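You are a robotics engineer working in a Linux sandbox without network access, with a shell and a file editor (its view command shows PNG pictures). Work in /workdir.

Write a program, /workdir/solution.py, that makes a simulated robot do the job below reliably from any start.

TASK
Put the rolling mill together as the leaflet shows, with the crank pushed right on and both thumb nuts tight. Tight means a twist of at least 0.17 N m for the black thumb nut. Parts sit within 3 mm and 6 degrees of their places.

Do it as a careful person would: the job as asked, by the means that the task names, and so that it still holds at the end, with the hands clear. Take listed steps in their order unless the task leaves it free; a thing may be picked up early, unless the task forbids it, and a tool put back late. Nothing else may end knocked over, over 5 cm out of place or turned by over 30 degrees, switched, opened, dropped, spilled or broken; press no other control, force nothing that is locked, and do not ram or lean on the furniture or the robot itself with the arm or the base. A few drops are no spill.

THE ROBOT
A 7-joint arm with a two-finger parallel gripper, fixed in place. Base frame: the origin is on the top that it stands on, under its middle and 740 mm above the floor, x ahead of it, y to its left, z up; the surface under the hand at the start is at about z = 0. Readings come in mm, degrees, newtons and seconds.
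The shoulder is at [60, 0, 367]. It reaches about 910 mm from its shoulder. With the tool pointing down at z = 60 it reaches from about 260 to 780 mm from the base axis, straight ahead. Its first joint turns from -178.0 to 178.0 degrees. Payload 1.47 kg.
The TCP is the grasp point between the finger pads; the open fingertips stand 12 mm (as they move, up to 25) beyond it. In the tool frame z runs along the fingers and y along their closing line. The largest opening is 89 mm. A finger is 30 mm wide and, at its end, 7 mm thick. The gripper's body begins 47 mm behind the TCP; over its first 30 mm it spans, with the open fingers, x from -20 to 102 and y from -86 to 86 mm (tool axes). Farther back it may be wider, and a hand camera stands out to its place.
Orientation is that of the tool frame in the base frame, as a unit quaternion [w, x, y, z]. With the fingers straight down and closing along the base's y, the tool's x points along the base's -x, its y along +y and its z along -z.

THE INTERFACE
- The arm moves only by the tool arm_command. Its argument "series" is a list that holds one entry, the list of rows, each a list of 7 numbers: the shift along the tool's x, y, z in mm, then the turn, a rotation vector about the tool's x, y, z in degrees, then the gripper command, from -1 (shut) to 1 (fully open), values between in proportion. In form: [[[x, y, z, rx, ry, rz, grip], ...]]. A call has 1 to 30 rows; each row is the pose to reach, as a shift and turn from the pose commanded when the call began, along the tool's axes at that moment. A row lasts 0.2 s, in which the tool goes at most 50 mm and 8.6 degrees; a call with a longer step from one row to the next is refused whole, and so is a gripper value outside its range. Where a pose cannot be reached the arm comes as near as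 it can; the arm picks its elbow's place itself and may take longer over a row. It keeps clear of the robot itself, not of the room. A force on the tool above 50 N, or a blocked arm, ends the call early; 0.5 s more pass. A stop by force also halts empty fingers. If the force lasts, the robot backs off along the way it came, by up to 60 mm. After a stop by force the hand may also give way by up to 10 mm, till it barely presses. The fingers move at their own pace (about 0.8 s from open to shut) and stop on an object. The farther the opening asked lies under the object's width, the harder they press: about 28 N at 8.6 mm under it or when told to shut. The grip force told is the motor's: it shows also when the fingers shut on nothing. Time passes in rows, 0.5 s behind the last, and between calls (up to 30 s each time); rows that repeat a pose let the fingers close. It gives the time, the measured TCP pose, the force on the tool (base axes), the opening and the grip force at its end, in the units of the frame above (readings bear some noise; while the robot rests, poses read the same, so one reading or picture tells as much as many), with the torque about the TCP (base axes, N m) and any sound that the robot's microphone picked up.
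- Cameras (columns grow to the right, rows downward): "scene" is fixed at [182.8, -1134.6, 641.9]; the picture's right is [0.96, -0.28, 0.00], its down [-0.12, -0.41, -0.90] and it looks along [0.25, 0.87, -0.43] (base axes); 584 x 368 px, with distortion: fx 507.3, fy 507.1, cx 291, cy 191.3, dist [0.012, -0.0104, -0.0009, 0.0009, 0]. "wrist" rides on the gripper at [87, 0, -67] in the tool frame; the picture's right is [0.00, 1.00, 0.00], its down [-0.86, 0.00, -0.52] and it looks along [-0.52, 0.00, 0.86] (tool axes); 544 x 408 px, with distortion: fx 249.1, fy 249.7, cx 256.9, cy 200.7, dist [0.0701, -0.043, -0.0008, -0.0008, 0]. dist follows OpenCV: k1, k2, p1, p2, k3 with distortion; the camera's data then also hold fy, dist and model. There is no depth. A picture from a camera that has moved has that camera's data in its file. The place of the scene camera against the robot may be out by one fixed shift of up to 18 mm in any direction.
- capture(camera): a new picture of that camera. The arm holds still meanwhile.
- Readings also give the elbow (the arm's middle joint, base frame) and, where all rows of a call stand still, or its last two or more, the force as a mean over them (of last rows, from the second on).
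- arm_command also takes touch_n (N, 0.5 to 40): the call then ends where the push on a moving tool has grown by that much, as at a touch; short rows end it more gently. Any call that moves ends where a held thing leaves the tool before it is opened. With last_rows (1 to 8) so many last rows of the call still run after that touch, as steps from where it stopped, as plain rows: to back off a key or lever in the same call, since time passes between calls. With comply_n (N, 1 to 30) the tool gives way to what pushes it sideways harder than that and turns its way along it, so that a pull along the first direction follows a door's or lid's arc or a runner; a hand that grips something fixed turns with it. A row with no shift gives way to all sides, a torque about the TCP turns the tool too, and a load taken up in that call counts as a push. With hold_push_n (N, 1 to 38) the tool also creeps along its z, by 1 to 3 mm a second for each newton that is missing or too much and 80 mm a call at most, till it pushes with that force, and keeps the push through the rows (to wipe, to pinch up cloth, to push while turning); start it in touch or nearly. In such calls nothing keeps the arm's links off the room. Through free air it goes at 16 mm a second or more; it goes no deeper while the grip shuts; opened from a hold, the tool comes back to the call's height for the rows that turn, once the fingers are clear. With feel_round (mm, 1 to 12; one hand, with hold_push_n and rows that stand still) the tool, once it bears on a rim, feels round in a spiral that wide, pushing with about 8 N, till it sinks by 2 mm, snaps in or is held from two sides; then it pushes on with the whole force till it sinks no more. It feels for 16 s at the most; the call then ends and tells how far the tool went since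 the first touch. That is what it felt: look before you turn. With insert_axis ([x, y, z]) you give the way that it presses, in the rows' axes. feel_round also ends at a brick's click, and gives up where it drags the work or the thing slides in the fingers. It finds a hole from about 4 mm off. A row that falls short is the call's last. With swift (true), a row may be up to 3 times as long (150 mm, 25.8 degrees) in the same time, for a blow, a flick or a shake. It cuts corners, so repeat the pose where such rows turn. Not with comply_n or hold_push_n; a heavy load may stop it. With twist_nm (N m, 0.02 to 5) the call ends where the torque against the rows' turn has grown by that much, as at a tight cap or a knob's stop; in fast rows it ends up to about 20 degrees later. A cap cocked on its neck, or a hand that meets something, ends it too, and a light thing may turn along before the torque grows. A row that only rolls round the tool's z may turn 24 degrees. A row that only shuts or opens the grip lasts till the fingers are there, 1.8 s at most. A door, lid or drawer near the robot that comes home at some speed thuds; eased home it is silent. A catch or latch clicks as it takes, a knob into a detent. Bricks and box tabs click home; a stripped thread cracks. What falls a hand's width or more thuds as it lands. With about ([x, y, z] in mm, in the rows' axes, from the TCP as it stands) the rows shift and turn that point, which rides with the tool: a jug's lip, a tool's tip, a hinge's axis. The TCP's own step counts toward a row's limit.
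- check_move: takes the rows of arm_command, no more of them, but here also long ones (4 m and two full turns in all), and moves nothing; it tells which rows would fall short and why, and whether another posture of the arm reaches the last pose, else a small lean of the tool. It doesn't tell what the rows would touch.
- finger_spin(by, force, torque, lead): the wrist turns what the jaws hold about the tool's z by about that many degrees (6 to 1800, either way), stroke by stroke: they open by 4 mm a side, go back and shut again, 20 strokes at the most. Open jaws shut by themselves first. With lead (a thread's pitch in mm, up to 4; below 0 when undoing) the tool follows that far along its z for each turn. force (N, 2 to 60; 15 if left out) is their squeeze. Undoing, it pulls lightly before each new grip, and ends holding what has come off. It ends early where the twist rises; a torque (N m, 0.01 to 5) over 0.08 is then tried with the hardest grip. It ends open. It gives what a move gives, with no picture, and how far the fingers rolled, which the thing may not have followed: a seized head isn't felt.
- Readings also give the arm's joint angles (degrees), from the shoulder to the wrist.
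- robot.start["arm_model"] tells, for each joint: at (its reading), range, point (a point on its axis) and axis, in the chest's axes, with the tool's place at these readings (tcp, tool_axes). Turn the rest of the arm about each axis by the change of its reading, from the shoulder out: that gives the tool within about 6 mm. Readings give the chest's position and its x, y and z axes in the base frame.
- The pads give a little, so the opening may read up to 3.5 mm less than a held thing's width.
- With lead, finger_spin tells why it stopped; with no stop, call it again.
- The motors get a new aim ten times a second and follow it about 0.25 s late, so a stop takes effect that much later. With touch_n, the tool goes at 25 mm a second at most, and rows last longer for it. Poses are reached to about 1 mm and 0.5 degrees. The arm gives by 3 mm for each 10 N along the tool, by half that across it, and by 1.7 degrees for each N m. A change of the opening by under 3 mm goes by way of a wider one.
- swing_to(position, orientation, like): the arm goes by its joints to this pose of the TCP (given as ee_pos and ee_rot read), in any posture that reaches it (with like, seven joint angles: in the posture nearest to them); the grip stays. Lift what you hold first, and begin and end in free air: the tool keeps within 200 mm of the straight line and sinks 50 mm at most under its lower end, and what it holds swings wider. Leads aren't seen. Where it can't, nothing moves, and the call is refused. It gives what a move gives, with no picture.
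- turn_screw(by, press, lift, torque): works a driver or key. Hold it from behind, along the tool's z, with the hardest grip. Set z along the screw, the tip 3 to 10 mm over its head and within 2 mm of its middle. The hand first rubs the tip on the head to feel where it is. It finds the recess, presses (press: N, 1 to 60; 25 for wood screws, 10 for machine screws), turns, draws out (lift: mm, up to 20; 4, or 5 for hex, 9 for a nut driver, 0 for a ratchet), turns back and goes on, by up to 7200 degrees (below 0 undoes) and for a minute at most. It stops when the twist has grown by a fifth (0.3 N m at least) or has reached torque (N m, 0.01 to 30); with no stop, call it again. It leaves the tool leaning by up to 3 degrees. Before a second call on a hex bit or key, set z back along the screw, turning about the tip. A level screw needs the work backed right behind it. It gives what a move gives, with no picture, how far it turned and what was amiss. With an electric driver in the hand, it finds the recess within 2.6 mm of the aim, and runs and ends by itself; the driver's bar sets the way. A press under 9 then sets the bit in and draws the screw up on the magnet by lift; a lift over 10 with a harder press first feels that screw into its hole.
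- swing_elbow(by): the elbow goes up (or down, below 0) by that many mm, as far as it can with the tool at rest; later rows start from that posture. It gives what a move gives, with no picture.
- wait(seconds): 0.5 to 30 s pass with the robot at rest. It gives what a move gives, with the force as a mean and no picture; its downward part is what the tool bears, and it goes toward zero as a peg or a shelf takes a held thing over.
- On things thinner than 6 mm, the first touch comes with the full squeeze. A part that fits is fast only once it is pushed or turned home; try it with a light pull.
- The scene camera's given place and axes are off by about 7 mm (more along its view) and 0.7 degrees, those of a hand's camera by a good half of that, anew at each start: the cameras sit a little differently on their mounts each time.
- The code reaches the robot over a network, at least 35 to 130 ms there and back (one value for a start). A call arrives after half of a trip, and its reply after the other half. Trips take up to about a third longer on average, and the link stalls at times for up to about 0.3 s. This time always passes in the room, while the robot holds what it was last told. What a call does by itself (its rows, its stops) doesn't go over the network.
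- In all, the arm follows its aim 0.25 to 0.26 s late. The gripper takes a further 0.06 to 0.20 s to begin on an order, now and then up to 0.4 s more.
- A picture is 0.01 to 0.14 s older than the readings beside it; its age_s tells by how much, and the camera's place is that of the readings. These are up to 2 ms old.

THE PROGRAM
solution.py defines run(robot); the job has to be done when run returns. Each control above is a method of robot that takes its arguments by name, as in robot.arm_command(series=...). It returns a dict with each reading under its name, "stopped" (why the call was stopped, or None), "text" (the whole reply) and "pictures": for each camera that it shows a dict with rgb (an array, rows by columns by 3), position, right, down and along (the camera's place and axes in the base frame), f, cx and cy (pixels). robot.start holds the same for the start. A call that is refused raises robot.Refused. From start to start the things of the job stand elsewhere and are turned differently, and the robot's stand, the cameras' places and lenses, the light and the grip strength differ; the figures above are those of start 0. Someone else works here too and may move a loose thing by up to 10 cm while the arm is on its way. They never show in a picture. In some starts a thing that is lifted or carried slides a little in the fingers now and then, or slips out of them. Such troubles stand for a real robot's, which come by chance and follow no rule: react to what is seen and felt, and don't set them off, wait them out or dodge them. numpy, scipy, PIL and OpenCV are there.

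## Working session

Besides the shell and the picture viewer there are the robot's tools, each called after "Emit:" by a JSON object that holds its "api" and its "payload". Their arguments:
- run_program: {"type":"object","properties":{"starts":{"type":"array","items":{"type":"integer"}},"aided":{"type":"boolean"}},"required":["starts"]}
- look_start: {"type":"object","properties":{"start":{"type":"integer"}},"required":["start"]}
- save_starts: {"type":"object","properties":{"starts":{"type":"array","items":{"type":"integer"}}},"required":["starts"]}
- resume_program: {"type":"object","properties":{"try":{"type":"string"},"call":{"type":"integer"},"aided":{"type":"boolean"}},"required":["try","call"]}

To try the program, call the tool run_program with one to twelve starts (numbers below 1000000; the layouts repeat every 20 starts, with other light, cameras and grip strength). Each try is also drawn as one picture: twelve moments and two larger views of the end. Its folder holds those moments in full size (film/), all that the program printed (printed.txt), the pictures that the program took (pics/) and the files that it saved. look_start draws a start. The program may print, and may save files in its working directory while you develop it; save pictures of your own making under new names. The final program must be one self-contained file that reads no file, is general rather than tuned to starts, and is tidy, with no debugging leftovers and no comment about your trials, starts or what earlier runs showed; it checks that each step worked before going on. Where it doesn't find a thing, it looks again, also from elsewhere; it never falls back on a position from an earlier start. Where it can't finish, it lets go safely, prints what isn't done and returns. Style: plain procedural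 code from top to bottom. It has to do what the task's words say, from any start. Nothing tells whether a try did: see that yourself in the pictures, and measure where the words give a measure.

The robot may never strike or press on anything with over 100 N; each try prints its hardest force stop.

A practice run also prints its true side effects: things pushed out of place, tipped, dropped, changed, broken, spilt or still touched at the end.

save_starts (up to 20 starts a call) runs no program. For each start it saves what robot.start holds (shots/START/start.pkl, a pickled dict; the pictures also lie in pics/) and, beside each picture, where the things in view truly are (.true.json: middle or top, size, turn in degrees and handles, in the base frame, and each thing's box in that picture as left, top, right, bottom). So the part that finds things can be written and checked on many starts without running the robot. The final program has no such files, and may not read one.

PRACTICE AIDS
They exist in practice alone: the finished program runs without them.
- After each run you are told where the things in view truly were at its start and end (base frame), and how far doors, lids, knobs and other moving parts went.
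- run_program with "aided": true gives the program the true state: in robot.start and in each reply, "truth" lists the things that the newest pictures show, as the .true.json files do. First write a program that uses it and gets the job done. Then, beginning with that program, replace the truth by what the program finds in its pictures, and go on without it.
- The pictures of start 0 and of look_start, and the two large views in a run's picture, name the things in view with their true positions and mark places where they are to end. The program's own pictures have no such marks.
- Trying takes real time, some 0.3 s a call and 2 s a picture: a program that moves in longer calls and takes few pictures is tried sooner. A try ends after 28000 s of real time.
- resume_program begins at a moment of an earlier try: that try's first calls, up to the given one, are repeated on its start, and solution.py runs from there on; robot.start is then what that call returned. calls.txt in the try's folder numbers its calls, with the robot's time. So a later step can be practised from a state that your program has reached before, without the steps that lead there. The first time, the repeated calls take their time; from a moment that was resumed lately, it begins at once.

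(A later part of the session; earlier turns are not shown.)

```bash
cd /workdir && cat src/h_work.py
```

```text
# ---------------------------------------------------------------- handling

LIFT = [Z * 20, Z * 60]
TOP_HEAVY = ("guard", "crank")
IN_HAND = (0.15, 1, 0, 0, 0.2, 0)


def besides(part):
    return [thing for thing in things if thing is not part]


def screens_for(part):
    held = [dict(kind=now["held"]["kind"], pose=now["tool"] @ now["held"]["grip"])] if now["held"] else []
    return [t for t in besides(part) if t["kind"] != "roller tray" or "roller" in part["kind"]] + held


def feel_toward(goal, outward, marks, force, beyond=5):
    """Move along a line to just beyond the goal, slowly at the marked distances from it, till the tool
    meets something. How far short of the goal it ends."""
    places, place = [], (now["aim"] - goal)[:3, 3] @ outward
    while place > -beyond:
        ahead = [mark + 2.5 for mark in marks if mark - 3 < place] or [place]
        place = max(place - 45, min(place - 1.7, max(ahead)), -beyond)
        places.append(shift(*outward * place) @ goal)
    free = follow(places, touch_n=force)
    short = (now["tool"] - goal)[:3, 3] @ outward
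    if not free:
        now["aim"] = shift(*outward * short) @ goal
    return short


def set_fingers(opening):
    follow([now["aim"]], opening)


def rested(kind, pose):
    """The pose put flat on what lies under it, if it nearly is; else None."""
    model = MODELS[kind]
    middle = carry(pose, model["middle"])
    for rest in model["rests"]:
        up = pose[:3, :3] @ rest[2, :3]
        if kind in ROUND:
            along, rise = pose[:3, :3] @ ROUND[kind], rest[2, :3] @ ROUND[kind]
            up = rise * along + np.sqrt(max(0, 1 - rise ** 2)) * unit(Z - along[2] * along)
        flat = shift(*middle) @ turn(unit(np.cross(up, Z)) * angle_between(up, Z)) @ shift(*-middle) @ pose
        drops = floors_for(kind, middle) - carry(flat, model["corners"])[:, 2].min()
        flat = shift(z=min(drops, key=abs)) @ flat
        if np.abs(carry(flat, model["corners"]) - carry(pose, model["corners"]))[:, 2].max() < 2.4 and up[2] > 0:
            return flat


def adopt(kind, place, views, reach, closely, hints):
    """Take the likeliest part of a kind that the views show near a place into the known things, with any others plainly seen there."""
    follow_trays(views)
    near = [t for t in loose_things() if np.abs(centre_of(t) - place).max() < reach and best_views(views, centre_of(t), 1, besides(t))]
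    stale = [t for t in near if not t["sure"] or agreement(t["kind"], t["pose"], views, besides(t)) < 0.25]
    for thing in stale:
        things[:] = besides(thing)
    found = find_parts(views, [other for other in WANTED if other == kind or lacking(other)], place, reach, closely, hints)
    log("  look", closely, kind, place.round(), [(t["kind"][:4] * (t["kind"] != kind), round(float(t["merit"]), 2), centre_of(t).round().tolist(), round(angle_between(t["pose"][:3, 2], Z))) for t in found[:3]])  #dev
    part = max((t for t in found if t["kind"] == kind and t["merit"] > 0.35), default=None,
               key=lambda part: part["merit"] - np.linalg.norm((centre_of(part) - place)[:2]) / 700)
    expected = stale + [dict(kind=kind, pose=pose) for pose in hints]
    things.extend(t for t in found if t is part or t["merit"] > (0.4 if any(alike(t, other) for other in expected) else 0.6)
                  and np.linalg.norm((centre_of(t) - centre_of(known("frame")))[:2]) > 90)
    things.extend(dict(t, sure=False) for t in stale if lacking(t["kind"]) and not overlap(t, loose_things()))
    log("   stale", [(t["kind"], centre_of(t).round().tolist()) for t in stale]) if stale else 0  #dev
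    return part


def examine(part):
    """Look from two sides at where a part was thought to be, and put what is found there in its stead."""
    kind, place = part["kind"], centre_of(part)
    part["looks"] = part.get("looks", 0) + 1
    if part["looks"] > 3:
        things[:] = besides(part)
    views = views_of(place, 2, 150 + 1.2 * MODELS[kind]["radius"], 70)
    things[:] = besides(part)
    note("examine", views[0]); note("examine2", views[1])  #dev
    new = adopt(kind, place, views, 120, 3, [part["pose"]])
    if new:
        new.update(handled=part.get("handled"), examined=True, sure=np.linalg.norm(centre_of(new) - place) < (45 if new["merit"] > 0.5 else 15))
    else:
        doubts.append(dict(part))
    return new


def hunt(kind, place, hints=()):
    """Look from all sides round a place for a part that was dropped or moved there."""
    place = np.r_[place[:2], 25]
    views = views_of(place, 4, 290, 85)
    for view in views: note("hunt", view)  #dev
    part = adopt(kind, place, views, 240, 6, hints)
    if part:
        part["handled"] = True
    return part


def confirm(part, picture):
    """Sharpen a part's pose with a new picture from near by."""
    kind, screens = part["kind"], screens_for(part)
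    flat = rested(kind, part["pose"])
    pose = refine(kind, part["pose"] if flat is None else flat, [picture], ON_TABLE, (5, 3, 2, 1.5, 1), screens)
    distance = differ(pose, part["pose"])[0]
    if flat is None:
        pose = refine(kind, pose, [picture] + part["views"], LOOSE, (2, 1.5, 1, 1), screens)
    merit = agreement(kind, pose, [picture], screens, 0.4)
    log(f"  confirm flat={flat is not None} merit {merit:.2f} moved {distance:.1f} {np.round(differ(pose, part['pose']), 1)} tilt {angle_between(pose[:3, 2], Z):.0f}")  #dev
    if merit < max(0.3, (0.42 if part.get("examined") else 0.47) - mistrust(part)) or distance > 5:
        if merit > 0.2:
            doubts.append(dict(part))
        raise Trouble("it doesn't lie as it seemed to")
    part["pose"] = pose


def fit_in_hand(picture, pose, play):
    """How well, and in which pose, the held part fits a picture."""
    MODELS["fingers"] = make_model(finger_solids(now["gap"] + 1)[::2], spacing=9)
    kind, tool = now["held"]["kind"], now["tool"]
    views, screens = [dict(picture, free=np.ones_like(picture["free"]))], [dict(kind="fingers", pose=tool)]
    pose = refine(kind, pose, views, np.array(play), (4, 2.5, 1.5, 1, 1), screens, axes=tool[:3, :3], most=400)
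    return agreement(kind, pose, views, screens, 0.3), pose


def measure_grip(picture):
    """Read from a picture how the part sits between the fingers, where it may have slid, rolled or turned. True if that is clear."""
    part, pads = now["held"], now["tool"] @ shift(z=fingertip(now["gap"]) - 8)
    before = now["tool"] @ part["grip"]
    fits = [fit_in_hand(picture, shift(z=-drop) @ before, IN_HAND) for drop in range(11 if part["tries"] < np.inf else 25)]
    drop = np.argmax([merit - (0.04 + 0.006 * k) * (k > 0) for k, (merit, _) in enumerate(fits)])
    merit, pose = fits[drop]
    if part["kind"] == "handle":
        rolled = [fit_in_hand(picture, pose @ turn(Z * angle), IN_HAND) for angle in (-5, -3, 3, 5)]
        merit, pose = max([fits[drop], *rolled], key=lambda fit: fit[0])
    log(f"  grip {merit:.2f} drop {drop}", np.round([f[0] for f in fits], 2) if drop else "", "SLID" * int(drop > 0))  #dev
    turns = [pads @ turn(Y * angle * a) @ inverse(pads) for angle in (4, 11, 20, 30, 42, 55, 70) for a in BOTH]
    better, turned = max((fit_in_hand(picture, change @ before, (3, 1, 3, 0, 8, 0)) for change in turns), key=lambda fit: fit[0])
    if better > merit + 0.12 and differ(turned, pose)[1] > 2.5:
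        log(f"  TURNED {better:.2f} {differ(turned, pose)[1]:.0f}")  #dev
        part.update(grip=inverse(now["tool"]) @ turned, tries=np.inf)
        raise Trouble("it has turned in the fingers")
    part["grip"] = inverse(now["tool"]) @ pose
    return merit > min(0.33, 0.8 * part["merit"])


def reach_for(part, hold):
    """Bring the open fingers round a part, after a last look at it. The tool's pose for the grasp."""
    like = inverse(part["pose"]) @ hold["pose"]
    travel(hold["pose"] @ inverse(hold["grip"]) @ shift(z=-STAND_OFF), hold["back_posture"], hold["opening"])
    part["sure"], now["retreat"] = False, [now["aim"]]
    picture = snap()
    note("before", picture)  #dev
    confirm(part, picture)
    tool = part["pose"] @ like @ inverse(hold["grip"])
    straight(tool @ shift(z=-24), pace=22)
    if feel_toward(tool, -tool[:3, 2], [], 6, 0) > 3:
        balk(tool, "the fingers met something")
    return tool


def pick(part, hold):
    """Grasp a part and lift it clear."""
    tool = reach_for(part, hold)
    set_fingers(0)
    log(f"  grasp off {(inverse(tool) @ now['tool'])[:3, 3].round(1)} gap {now['gap']} of {hold['width']} force {now['force']}")  #dev
    if now["gap"] < 4 or not hold["rough"] and not -4.5 < now["gap"] - hold["width"] < 2.5:
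        set_fingers(hold["opening"])
        doubts.append(dict(part))
        balk(tool, "the grasp missed")
    picture = snap()
    miss = (inverse(now["tool"]) @ tool)[:3, 3]
    things[:] = besides(part)
    part.update(grip=shift(miss[0], 0, miss[2]) @ hold["grip"], gap=now["gap"], width=hold["width"], handled=True, views=[],
                tries=np.inf if hold["rough"] else 0)
    now.update(held=part, retreat=[shift(*step) @ tool for step in hold["way"]])
    note("closed", picture)  #dev
    merit, pose = fit_in_hand(picture, now["tool"] @ part["grip"], (1, 1.5, 0, 0, 0.3, 0))
    log(f"  closed {merit:.2f} {((carry(pose, MODELS[part['kind']]['middle']) - carry(now['tool'] @ part['grip'], MODELS[part['kind']]['middle'])) @ now['tool'][:3, :3]).round(1)} {differ(pose, now['tool'] @ part['grip'])[1]:.1f}")  #dev
    part.update(grip=inverse(now["tool"]) @ pose, merit=merit)
    draw_back()


def draw_back():
    """Leave a tight place by the way that was noted on coming in."""
    through(now["retreat"], 20)
    now["retreat"] = []


def let_go(hold):
    """Open the fingers and draw them back."""
    part = now["held"]
    part["pose"] = now["tool"] @ part["grip"]
    things.append(part)
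    now.update(held=None, retreat=[now["aim"] @ shift(z=-back) for back in (10, 22, 40, STAND_OFF)])
    set_fingers(hold["opening"])
    draw_back()


def present_grasp():
    return one_grasp(inverse(now["held"]["grip"]), now["held"]["width"])


def put_down(poses=()):
    """Set the held part down in one of the poses, or else wherever it can rest."""
    part = now["held"]
    rests = MODELS[part["kind"]]["rests"] + [now["tool"] @ part["grip"]]
    holds = poses and choose_grasp(set_downs(part, poses, present_grasp()))
    holds = holds or choose_grasp(set_downs(part, resting_poses(part, rests), present_grasp()))
    if not holds:
        raise Trouble("no place to put it down")
    travel(shift(*LIFT[-1]) @ holds[0]["pose"] @ inverse(part["grip"]), holds[0]["clear_posture"])
    picture = snap()
    note("aside", picture)  #dev
    if not measure_grip(picture):
        part["tries"] = np.inf
    tool, now["retreat"] = holds[0]["pose"] @ inverse(part["grip"]), [now["aim"]]
    straight(shift(z=25) @ tool, pace=25)
    short = feel_toward(tool, Z, [10, 5, 0], 4, 8)
    log(f"  put down short {short:.1f} {bool(now['stopped'])} force {now['force']} tilt {angle_between(holds[0]['pose'][:3, 2], Z):.0f}")  #dev
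    let_go(holds[0])
    flat = rested(part["kind"], part["pose"])
    part.update(sure=flat is not None and flat[2, 2] > 0.99 and part["tries"] == 0 and part["kind"] not in TOP_HEAVY, merit=1, examined=False)


def free_spots(part, count):
    """Level places on the table or a tray, in easy reach and far from all other things."""
    trays = [t for t in things if "tray" in t["kind"]]
    outline_points = np.vstack([carry(t["pose"], MODELS[t["kind"]]["corners"]) for t in trays + [known("frame")]])
    hull = ConvexHull(outline_points[:, :2]).equations
    spots = np.array([upright_tool(now["ahead"] + azimuth, radius, 4, 0)[:3, 3]
                      for azimuth in range(-90, 91, 3) for radius in range(300, 601, 20)])
    on_tray = np.max([inside(t, spots) for t in trays], 0) > 0
    rim = np.min([np.abs((np.abs(carry(inverse(t["pose"]), spots)[:, :2]) - MODELS[t["kind"]]["half"][:2]).max(1)) for t in trays], 0)
    rim = np.where(on_tray, rim, np.minimum(rim, -(spots[:, :2] @ hull[:, :2].T + hull[:, 2]).max(1)))
    clear = np.full(len(spots), 130.0)
    for thing in besides(part):
        skin = carry(thing["pose"], MODELS[thing["kind"]]["skin"])
        skin = skin[skin[:, 2] > 9]
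        if len(skin):
            clear = np.minimum(clear, np.where(inside(thing, spots + 10 * Z) > 0, 0, KDTree(skin[:, :2]).query(spots[:, :2])[0]))
    merits = np.minimum(clear, rim - MODELS[part["kind"]]["half"][:2].max() + 95) - np.abs(np.linalg.norm((spots - now["shoulder"])[:, :2], axis=1) - 430) / 5
    merits[rim < 25] = -np.inf
    chosen = []
    for _ in range(count):
        best = merits.argmax()
        chosen.append(np.r_[spots[best, :2], 8 * on_tray[best]])
        merits[np.linalg.norm(spots - spots[best], axis=1) < 70] = -np.inf
    return chosen


def resting_poses(part, attitudes):
    """Poses of a part on free spots, in each of the attitudes and turned every way."""
    model = MODELS[part["kind"]]
    return [shift(*spot) @ turn(Z * yaw) @ shift(*-carry(rest, model["middle"])[:2], -carry(rest, model["corners"])[:, 2].min()) @ rest
            for spot in free_spots(part, 2) for rest in attitudes for yaw in range(0, 360, 30)]


def set_downs(part, poses, choice=None):
    """The table of grasps for setting a part down in one of the poses; upright is liked best."""
    table = holds_at(part["kind"], poses, LIFT, besides(part), choice, fall=0 if part["kind"] in TOP_HEAVY else 12)
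    for name in ("costs", "guesses"):
        table[name] += [angle_between(pose[:3, 2], Z) / 3 for pose in poses]
    return table
```

```bash
cd /workdir && cat src/i_job.py
```

```text
# --------------------------------------------------------------- the steps

def make_step(kind, x, y, z, mouth):
    """A part's seat in the frame's axes, the way that leads clear of it, and how far out on that way it first meets its guide."""
    rise = 162 - z - MODELS[kind]["corners"][:, 2].min()
    way = [X * 36, X * 36 + Z * rise / 2, X * 36 + Z * rise] if kind == "crank" else [Z * rise * share for share in (0.25, 0.5, 1)]
    return dict(kind=kind, place=shift(x, y, z), way=way, mouth=mouth)


NUT_TRAVEL = 6
STEPS = [make_step("bearing", -40, 0, 50, 76), make_step("bearing", 40, 0, 50, 76), make_step("long roller", 0, 0, 66, 28),
         make_step("bearing", -40, 0, 81, 45), make_step("bearing", 40, 0, 81, 45), make_step("grooved roller", -0.5, 0, 97, 28),
         make_step("pressure block", -40, 0, 112, 14), make_step("pressure block", 40, 0, 112, 14),
         make_step("guard", -62.9, 0, 12.2, 7), make_step("plate", 0, 0, 126, 22.4),
         make_step("nut", 40, 40, 136 + NUT_TRAVEL, 6.4), make_step("nut", -40, -40, 136 + NUT_TRAVEL, 6.4),
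         make_step("gear", -40, 0, 136, 13.5), make_step("gear", 40, 0, 136, 13.5), make_step("handle", 0, 0, 136, 13.5),
         make_step("crank", 63.8, 0, 66, 28)]


def seat_of(step):
    return known("frame")["pose"] @ step["place"]


def way_of(step):
    return [known("frame")["pose"][:3, :3] @ shifted for shifted in step["way"]]


def seats(step, others, choice=None):
    return holds_at(step["kind"], like_poses(step["kind"], seat_of(step)), way_of(step), others, choice)


def sits(part, step, leeway=1):
    kind, pose, seat = part["kind"], part["pose"], seat_of(step)
    if kind in ROUND:
        angle = angle_between(pose[:3, :3] @ ROUND[kind], seat[:3, :3] @ ROUND[kind])
    else:
        angle = min(differ(pose, like)[1] for like in like_poses(kind, seat))
    log(f"  sits {(inverse(seat) @ pose)[:3, 3].round(1)} {angle:.1f}") if differ(pose, seat)[0] < 30 else 0  #dev
    return differ(pose, seat)[0] < 2.7 * leeway and angle < 5.5 * leeway


def move_mill(change):
    for thing in things:
        if thing.get("seated"):
            thing["pose"] = change @ thing["pose"]


def sight_mill(picture, kind="frame"):
    """Follow the mill's small shifts by one of its big parts, if the picture shows enough of that."""
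    anchor = known(kind)
    screens = screens_for(anchor)
    if outline(MODELS[kind], anchor["pose"], picture, 300, screens)[3] < 0.1:
        log("  mill out of view")  #dev
        return
    pose = refine(kind, anchor["pose"], [picture], ON_TABLE, (4, 2.5, 1.5, 1), screens, most=600)
    merit = agreement(kind, pose, [picture], screens, 0.15)
    log(f"  {kind} merit {merit:.2f} moved {(inverse(anchor['pose']) @ pose)[:2, 3].round(1)} {yaw_of(inverse(anchor['pose']) @ pose):.1f}")  #dev
    if merit < 0.33 or differ(pose, anchor["pose"])[0] > 6:
        known("frame")["sure"] = False
        raise Trouble("the mill isn't where it was")
    if differ(pose, anchor["pose"])[0] < 3.5:
        pose = refine(kind, anchor["pose"], [picture], np.array([0.3, 0.3, 0, 0, 0, 0.2]), (3, 2, 1.5, 1), screens, most=600)
        log(f"   firm {(inverse(anchor['pose']) @ pose)[:2, 3].round(1)} {yaw_of(inverse(anchor['pose']) @ pose):.1f}")  #dev
    move_mill(pose @ inverse(anchor["pose"]))


def find_mill_again():
    frame = known("frame")
    views = views_of(centre_of(frame), 3, 340, 100)
    found = find_frame(views)
    starts = [frame["pose"]] + ([] if found is None else [found, found @ turn(Z * 180)])
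    poses = [refine("frame", start, views, ON_TABLE, (5, 3, 2, 1.5, 1), most=600) for start in starts]
    merits = [agreement("frame", pose, views) - differ(pose, frame["pose"])[1] / 1500 for pose in poses]
    log("  mill again", np.round(merits, 2), [np.round(differ(pose, frame["pose"]), 1) for pose in poses])  #dev
    if max(merits) < 0.2:
        raise Trouble("the mill isn't to be seen")
    move_mill(poses[np.argmax(merits)] @ inverse(frame["pose"]))
    frame["sure"] = True


def clearance(kind, poses, others):
    return np.min([distances(MODELS[kind], np.array(poses), MODELS[t["kind"]], t["pose"]) for t in others], 0)


def crank_fits(pose, margin):
    """Whether the crank could be put on a mill that stood in a pose."""
    step, fixtures = STEPS[-1], [thing for thing in fixed_things() if thing["kind"] != "frame"]
    mill = [dict(kind="frame", pose=pose)] + [dict(kind=other["kind"], pose=pose @ other["place"]) for other in STEPS[:-1]]
    seat, way = pose @ step["place"], [pose[:3, :3] @ shifted for shifted in step["way"]]
    return clearance("crank", [shift(*shifted) @ seat for shifted in way], fixtures).min() > margin and choose_grasp(
        holds_at("crank", [seat], way, fixtures + mill))


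def plan_room():
    """A grasp on the bare frame, at its place and at a place close by where the crank has room; or None."""
    frame, middle = known("frame"), shift(*centre_of(known("frame")))
    moves = [turn(Z * heading) @ shift(far) @ turn(Z * (yaw - heading))
             for far in (30, 50, 65, 80) for yaw in (0, 15, -15, 30, -30, 45, -45) for heading in range(0, 360, 20)]
    tight = min(5, clearance("frame", [frame["pose"]], besides(frame))[0] - 1)
    for margin, move in itertools.product((18, 6), moves):
        way = [middle @ part_of(move, share) @ inverse(middle) @ frame["pose"] for share in (0.1, 0.3, 0.6, 1)]
        if np.all(clearance("frame", way, besides(frame)) > (tight, tight, tight, 8)) and crank_fits(way[-1], margin):
            holds = choose_grasp(*[holds_at("frame", [pose], [], besides(frame)) for pose in (frame["pose"], way[-1])])
            if holds:
                return holds


def make_room():
    """Slide the bare frame a little way off if the crank could not be put on where it stands."""
    frame = known("frame")
    for _ in range(3):
        get_clear(STEPS[0])
        if crank_fits(frame["pose"], 0):
            return
        holds = plan_room()
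        if not holds:
            break
        reach_for(frame, holds[0])
        set_fingers(0)
        log("  frame grasp", now["gap"], now["force"], np.round(differ(holds[0]["pose"], holds[1]["pose"])), now["robot"].calls)  #dev
        if abs(now["gap"] - holds[0]["width"]) < 4:
            straight(holds[1]["pose"] @ inverse(holds[1]["grip"]), pace=3, touch_n=40)
            move_mill(now["tool"] @ holds[0]["grip"] @ inverse(frame["pose"]))
        log("  frame slid", now["gap"], now["force"], now["stopped"])  #dev
        note("slid", snap())  #dev
        now["retreat"] = [now["aim"] @ shift(z=-back) for back in (10, 22, 40, STAND_OFF)]
        set_fingers(holds[0]["opening"])
    raise Trouble("there is no room for the crank")


def locate(step):
    """A loose part for a step, with its pose well known; None if there is none to be found."""
    kind, arcs, leads = step["kind"], ARCS + [(radius, -twist, azimuths) for radius, twist, azimuths in ARCS], []
    for _ in range(45):
        loose = [thing for thing in loose_things() if thing["kind"] == kind]
        part = max(loose, key=lambda part: (bool(part.get("handled")), part["sure"], part["merit"]), default=None)
        if part and part["sure"]:
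            return part
        if part:
            if not examine(part) and part["merit"] > 0.45:
                hunt(kind, centre_of(part))
        elif leads:
            things.append(leads.pop(0))
        elif arcs:
            leads = leads_for(kind, sweep(*arcs.pop(0)))
            log("  leads", kind, [(round(float(t["merit"]), 2), centre_of(t).round().tolist(), round(angle_between(t["pose"][:3, 2], Z))) for t in leads])  #dev


def short_of(kind, rest, pose):
    """Attitudes from which a part that now lies in a pose settles into a rest: that one, and some on the way there."""
    up = min((like[2, :3] for like in like_poses(kind, pose)), key=lambda up: angle_between(up, rest[2, :3]) - up[0])
    return [rest @ turn(unit(np.cross(up, rest[2, :3])) * angle) for angle in (0, 10, 20)[:1 if kind in TOP_HEAVY else 3]]


def way_up(part):
    """The shifts that take a loose part clear of its place: straight up, or out from under what it would catch on."""
    def rooms(way, others):
        return clearance(part["kind"], [shift(*shifted) @ part["pose"] for shifted in way], others)

    overhangs = [known("stand"), dict(known("easel"), kind="leaflet")]
    others = overhangs + [thing for thing in besides(part) if thing["kind"] != "easel"]
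    if rooms([Z * 30, Z * 60, Z * 90], overhangs).min() > 12 and rooms([Z * up for up in range(20, 71, 10)], others).min() > 4:
        return LIFT
    outs = [carry(turn(Z * heading), X * 45) for heading in range(0, 360, 20)]
    ways = [[first, Z * 21 + out, Z * 60 + out] for out in outs for first in (Z * 20, Z * 6 + out / 3)]
    return max(ways, key=lambda way: rooms([way[0] / 2, way[0], way[1], (way[1] + way[2]) / 2, way[2]], others) @ (4, 4, 2, 1, 1)
               - np.linalg.norm(centre_of(part) + way[2] - now["shoulder"]) / 4)


def plan_stopover(part, lying, attitude, goals, dearest=np.inf):
    """A plan to lay a part on a free spot so that a second grasp takes it on to one of the goals; or None."""
    aside = set_downs(part, resting_poses(part, [attitude]))
    for _ in range(12):
        second = choose_grasp(aside, goals)
        if not second or second[0]["cost"] > dearest:
            break
        first = choose_grasp(lying, set_downs(part, like_poses(part["kind"], second[0]["pose"]), lying["choice"]))
        if first:
            return part, first[0], [first[1]["pose"]]
        aside["costs"][:, second[0]["column"]] = aside["guesses"][:, second[0]["column"]] = np.inf


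def plan_aside(part, lift):
    """A plan that takes a part to a free spot, as upright as may be, or such that it can be set upright next; or None."""
    kind, pose = part["kind"], part["pose"]
    lying, rough = holds_at(kind, like_poses(kind, pose), lift, besides(part)), holds_at(kind, [pose], lift, besides(part), rough_grasps(part))
    better = [set_downs(part, resting_poses(part, short_of(kind, rest, pose))) for rest in MODELS[kind]["rests"] if rest[2, 2] > pose[2, 2] + 0.3]
    for goals in better:
        holds = choose_grasp(lying, goals)
        if holds:
            return part, holds[0], [holds[1]["pose"]]
    for table in (lying, rough):
        plan = next(filter(None, (plan_stopover(part, table, pose, goals) for goals in better)), None)
        holds = plan or choose_grasp(table, set_downs(part, resting_poses(part, [pose]), table["choice"]))
        if holds:
            return plan or (part, holds[0], [holds[1]["pose"]])


def plan_move(part, step):
    """What to pick up, by which hold, and where to put it down if no one grasp takes the part to its seat."""
    kind, others, lift = part["kind"], besides(part), way_up(part)
    if distances(MODELS[kind], part["pose"][None], MODELS["frame"], known("frame")["pose"])[0] < 6 and centre_of(part)[2] > 30:
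        lift = way_of(step) if differ(part["pose"], seat_of(step))[0] < step["mouth"] else [Z * 20, Z * 50, Z * (185 - centre_of(part)[2])]
    lying, seated = holds_at(kind, like_poses(kind, part["pose"]), lift, others), seats(step, others)
    direct = choose_grasp(lying, seated)
    cost = direct[0]["cost"] if direct else np.inf
    plan = cost > 7 and plan_stopover(part, lying, np.eye(4), seated, cost - 3)
    plan = plan or ((part, direct[0], []) if direct else plan_aside(part, lift))
    neighbours = [t for t in loose_things() if t is not part and differ(t["pose"], part["pose"])[0] < 130]
    for neighbour in sorted(neighbours, key=lambda t: differ(t["pose"], part["pose"])[0]):
        plan = plan or plan_aside(neighbour, way_up(neighbour))
    if not plan:
        save("stuck")  #dev
        part["sure"] = False
        doubts.append(dict(part))
        awkward.clear()
        raise Trouble("no way to grasp it")
    return plan


def tap_round(goal, mouth):
    """Set a part down lightly at one spot after the other round its aim, till it sinks in. How far short of the goal it ends."""
    for k in range(32):
        x, y = np.sqrt(k) * 0.5 * np.cos(2.4 * k), np.sqrt(k) * 0.3 * np.sin(2.4 * k)
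        aim = shift(*known("frame")["pose"][:3, :2] @ (x, y)) @ goal
        through([shift(z=max(0, mouth + 4 - (now["aim"] - aim)[2, 3])) @ now["aim"], shift(z=mouth + 4) @ aim], 20)
        short = feel_toward(aim, Z, [mouth, 0], 3, 10)
        log(f"  tap {x:.1f} {y:.1f} {short:.1f}")  #dev
        if short < mouth - 3.5:
            break
    return short


def set_in(step, goal):
    """Take the held part by feel along its guide. How far short of the goal it ends."""
    outward = unit(way_of(step)[0])
    corner = [shift(*way_of(step)[0]) @ goal] * (step["kind"] == "crank")
    now["retreat"] = [*corner, now["aim"]]
    through([*corner, shift(*outward * (step["mouth"] + 4)) @ goal], 20)
    if step["kind"] == "guard":
        return tap_round(goal, step["mouth"])
    base = now["force"]  #dev
    short = feel_toward(goal, outward, [step["mouth"], 0], 8, 10)
    log(f"  insert off {(inverse(seat_of(step)) @ (now['tool'] - goal))[:3, 3].round(1)} {bool(now['stopped'])} force {((now['force'] - base) @ seat_of(step)[:3, :3]).round(1)} gap {now['gap']}")  #dev
    for _ in range(3):
        if short > 2:
            follow([now["aim"]] * 2, hold_push_n=12, feel_round=3, insert_axis=(-outward @ now["aim"][:3, :3]).tolist())
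            short = (now["tool"] - goal)[:3, 3] @ outward
            log("  feel:", now["stopped"], (inverse(seat_of(step)) @ (now['tool'] - goal))[:3, 3].round(1), ((now['force'] - base) @ seat_of(step)[:3, :3]).round(1), now["text"].count("heard") and now["text"].split("heard")[1])  #dev
            note("feel", snap())  #dev
    return short


def check_seat(part, step, felt_home):
    """Look whether a part that was let go sits; where it was felt to, a rougher agreement will do."""
    kind, seat, picture, screens = part["kind"], part["pose"], snap(), screens_for(part)
    note("after", picture)  #dev
    play = np.r_[1 + 4 * (step["way"][0] != 0), 3, 3, 3]
    pose = refine(kind, seat, [picture], play, screens=screens, axes=seat_of(step)[:3, :3])
    merit = agreement(kind, pose, [picture], screens, 0.2)
    log(f"  after merit {merit:.2f} {felt_home}")  #dev
    part["sure"] = merit > (0.4 if felt_home else 0.55) and sits(dict(part, pose=pose), step)
    if not part["sure"]:
        found = examine(part) or hunt(kind, centre_of(part))
        if felt_home and (not found or sits(found, step, 2)):
            things[:] = besides(found) + [dict(part, sure=True)]


def insert(step, hold):
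    """Bring the held part over its seat, set it in, and look whether it sits."""
    part, like = now["held"], inverse(seat_of(step)) @ hold["pose"]
    travel(shift(*hold["way"][-1]) @ hold["pose"] @ inverse(part["grip"]), hold["clear_posture"])
    picture = snap()
    note("hover", picture)  #dev
    if not measure_grip(picture):
        part["tries"] = np.inf
        raise Trouble("it doesn't sit in the fingers as it did")
    part["tries"] += 1
    sight_mill(picture, "plate" if step["kind"] in ("gear", "handle") else "frame")
    short = set_in(step, seat_of(step) @ like @ inverse(part["grip"]))
    if short > min(5, step["mouth"] - 3) or short < -7:
        raise Trouble("it won't go in")
    thuds = now["thuds"]
    let_go(hold)
    part["pose"] = seat_of(step) @ like
    check_seat(part, step, -4 < short < 2 and thuds == now["thuds"])


def get_clear(step):
    """After a trouble: draw back, and look for what was dropped or moved."""
    part, place = now["held"], now["tool"][:3, 3]
    if part and abs(now["gap"] - part["gap"]) > 4:
        now["held"] = None
        set_fingers(0)
        part.update(gap=now["gap"], width=max(part["width"], round(now["gap"])), tries=np.inf)
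        now["held"] = part if now["gap"] > 3 else None
    draw_back()
    if not known("frame")["sure"]:
        find_mill_again()
    if part and not now["held"]:
        hunt(step["kind"], place, [seat_of(step)])


def fit(step):
    """Get a part onto its seat, with new attempts where something goes wrong."""
    for _ in range(30):
        try:
            get_clear(step)
            if now["held"]:
                holds = now["held"]["tries"] < 2 and choose_grasp(seats(step, things, present_grasp()))
                if holds:
                    insert(step, holds[0])
                else:
                    put_down()
                continue
            part = locate(step)
            if not part:
                break
            if sits(part, step):
                part["seated"] = True
                return part
            part, hold, aside = plan_move(part, step)
            log(f" {part['kind']} {'ROUGH ' * hold['rough']}aside={bool(aside)} cost {hold['cost']:.1f} lean {angle_between((hold['pose'] @ inverse(hold['grip']))[:3, 2], -Z):.0f} call {now['robot'].calls} t={now['clock']:.0f}")  #dev
            if not part["sure"]:
                examine(part)
                continue
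            pick(part, hold)
            if aside:
                put_down(aside)
        except now["mishaps"] as trouble:
            print(f"{step['kind']}: {trouble}")
    raise Trouble(f"the {step['kind']} couldn't be fitted")


# The wrist is wound back beforehand, so that its strokes of half a turn stay clear of its stop.
SPIN_TWISTS = range(70, 131, 15)


def spin_nut(tool, loosen):
    """Come down round a nut and turn it till the twist is well over what is asked. True if it got there."""
    now["retreat"] = [now["aim"]]
    straight(tool @ shift(z=-20), pace=22)
    if feel_toward(tool, Z, [], 6, 0) > 2.5:
        raise Trouble("the fingers met something")
    for by in [-240] * loosen + [1800] * 3:
        reply = reading(now["robot"].finger_spin(by=by, force=15, torque=0.26 if by > 0 else 0.4, lead=float(np.sign(by))))
        now.update(aim=now["tool"], opening=now["gap"])
        log("  spin", reply["clock"], (inverse(tool) @ now['tool'])[:3, 3].round(1), reply["fingers rolled"], reply["strokes"], reply["stopped"], now["text"].count("heard") and now["text"].split("heard")[1])  #dev
        if now["stopped"] and by > 0:
            break
    tight = "torque asked for" in (now["stopped"] or "")
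    set_fingers(max(now["gap"], 36))
    now["retreat"] = [now["aim"] @ shift(z=-back) for back in (10, 22, 40, STAND_OFF)]
    draw_back()
    return tight


def tighten(nut, step):
    """Screw down a nut that has been set on its stud, and see that it bears on the plate."""
    spin, tight = one_grasp(shift(z=10.5) @ turn(X * 180) @ shift(z=4.5 - fingertip(25)), 25), False
    for _ in range(5):
        try:
            get_clear(step)
            outward = shift(*nut["pose"][:3, 3]) @ turn(Z * azimuth_of(nut["pose"][:3, 3]))
            holds = choose_grasp(holds_at("nut", [outward @ turn(Z * twist) for twist in SPIN_TWISTS], LIFT[:1], besides(nut), spin))
            if not holds:
                break
            tool = holds[0]["pose"] @ inverse(holds[0]["grip"])
            travel(tool @ shift(z=-STAND_OFF), holds[0]["back_posture"], holds[0]["opening"])
            picture, screens, before = snap(), screens_for(nut), nut["pose"]
            note("nut", picture)  #dev
            sight_mill(picture)
            poses = [refine("nut", shift(z=-down) @ seat_of(step), [picture], np.r_[0, 0, 9, 0, 0, 0], screens=screens) for down in (0, 3, 6)]
            nut["pose"] = max(poses, key=lambda pose: agreement("nut", pose, [picture], screens))
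            rise = (nut["pose"] - seat_of(step))[2, 3] + NUT_TRAVEL
            log(f"  nut rise {rise:.1f} merit {agreement('nut', nut['pose'], [picture], screens):.2f} tight {tight}")  #dev
            if tight and rise < 2.5:
                return
            tight = spin_nut(shift(*(nut["pose"] - before)[:3, 3]) @ tool, loosen=tight)
        except now["mishaps"] as trouble:
            print(f"nut: {trouble}")
    raise Trouble("a nut couldn't be tightened")


def take_stock(pictures):
    """Find the loose parts: first those that are plainly seen, then the rest between them."""
    for plainly in (True, False):
        for part in find_parts(pictures, list(filter(lacking, WANTED)), centre_of(known("frame")), 560):
            kind, pose = part["kind"], part["pose"]
            part["sure"] = part["merit"] > 0.52 and rested(kind, pose) is not None and (pose[2, 2] > 0.9 or "roller" in kind)
            if lacking(kind) and (part["sure"] if plainly else part["merit"] > 0.33):
                things.append(part)


def stand_by():
    """Take the open hand high above the table and the arm into a plain posture."""
    pose = upright_tool(azimuth_of(now["tool"][:3, 3]), 400, 360, 0)
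    travel(pose, posture_at(pose), FULL_OPENING)


def survey():
    """Find the frame, the easel, the trays and the parts, and the camera's true seat on the hand."""
    del things[1:]
    straight(shift(z=max(0, 370 - now["aim"][2, 3])) @ now["aim"])
    stand_by()
    pose = upright_tool(-35, 250, 350, 0)
    travel(pose, posture_at(pose))
    pictures = [snap()]
    now["white"] = white_of(pictures)
    for arc in ARCS:
        pictures += sweep(*arc)
        pose = find_frame(pictures)
        if pose is not None:
            break
    else:
        raise Trouble("the frame isn't to be found")
    frame = dict(kind="frame", pose=pose, seated=True, sure=True)
    off_side = azimuth_of(centre_of(frame)) - np.clip(azimuth_of(centre_of(frame)), 0, 60)
    if abs(off_side - now["ahead"]) > 12:
        now["ahead"] = off_side
        pictures += sweep(*ARCS[0])
    frame["pose"] = refine("frame", pose, best_views(pictures, centre_of(frame), 8), ON_TABLE, (4, 3, 2, 1.5), calibrate=True)
    things.append(frame)
    things.append(find_easel(pictures))
    pictures += views_of(centre_of(frame), 4, 260, 85)
    views = best_views(pictures, centre_of(frame), 10)
    pose = max([frame["pose"], frame["pose"] @ turn(Z * 180)], key=lambda pose: agreement("frame", pose, views))
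    frame["pose"] = refine("frame", pose, views, ON_TABLE, (4, 3, 2, 1.5, 1, 1), calibrate=True, most=600)
    log(f"frame {frame['pose'][:2, 3].round(1)} {yaw_of(frame['pose']):.1f} merit {agreement('frame', frame['pose'], views):.2f} easel {things[2]['merit']:.2f} mount {now['mount'][:3, 3].round(1)} {turn_of(now['mount']).round(2)} white {now['white'].round(2)}")  #dev
    if agreement("frame", frame["pose"], views) < 0.3:
        raise Trouble("the frame isn't clearly seen")
    places = list(plain_oblongs(pictures, 276, 250, 2))
    for place in sorted(places, key=lambda place: differ(place, now["tool"])[0]):
        pictures += views_of(place[:3, 3], 2, 330, 100)
    things.extend(find_trays(pictures, places))
    pickle.dump(dict(pictures=slim(pictures), things=slim(things), mount=now["mount"], white=now["white"]), open("survey.pkl", "wb"))  #dev
    take_stock(pictures)
    log("found", " ".join(f"{t['kind'][:4]} {t['merit']:.2f}{'' if t.get('sure', 1) else '?'}" for t in things[2:]))  #dev


def withdraw():
    """Put down what is still held, and raise the hand clear of everything."""
    if now["held"] and now["gap"] < 3:
        now["held"] = None
    draw_back()
    if now["held"]:
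        put_down()
    stand_by()


def insist(action):
    """Carry an action out, in up to three goes. True if it got done."""
    for _ in range(3):
        try:
            action()
            return True
        except now["mishaps"] as trouble:
            print(trouble)
    return False


def run(robot):
    first = dev_begin(robot)  #dev
    if first is None:  #dev
        first = 0 if insist(survey) else None  #dev
    left = STEPS[first:] if first is not None else list(STEPS)  #dev
    #final begin(robot)
    #final left = list(STEPS)
    try:
        if first is None:  #dev
        #final if not insist(survey):
            raise Trouble("the table couldn't be made out")
        if first == 0:  #dev
            insist(make_room)  #dev
        #final insist(make_room)
        while left:
            save(16 - len(left))  #dev
            part = fit(left[0])
            if part["kind"] == "nut" and os.path.exists("/workdir/my/nospin"): left.pop(0); continue  #dev
            if part["kind"] == "nut":
                tighten(part, left[0])
            left.pop(0)
    except Trouble as trouble:
        print(f"Not done: {', '.join(step['kind'] for step in left)} ({trouble})")
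    insist(withdraw)
    save("end")  #dev
```

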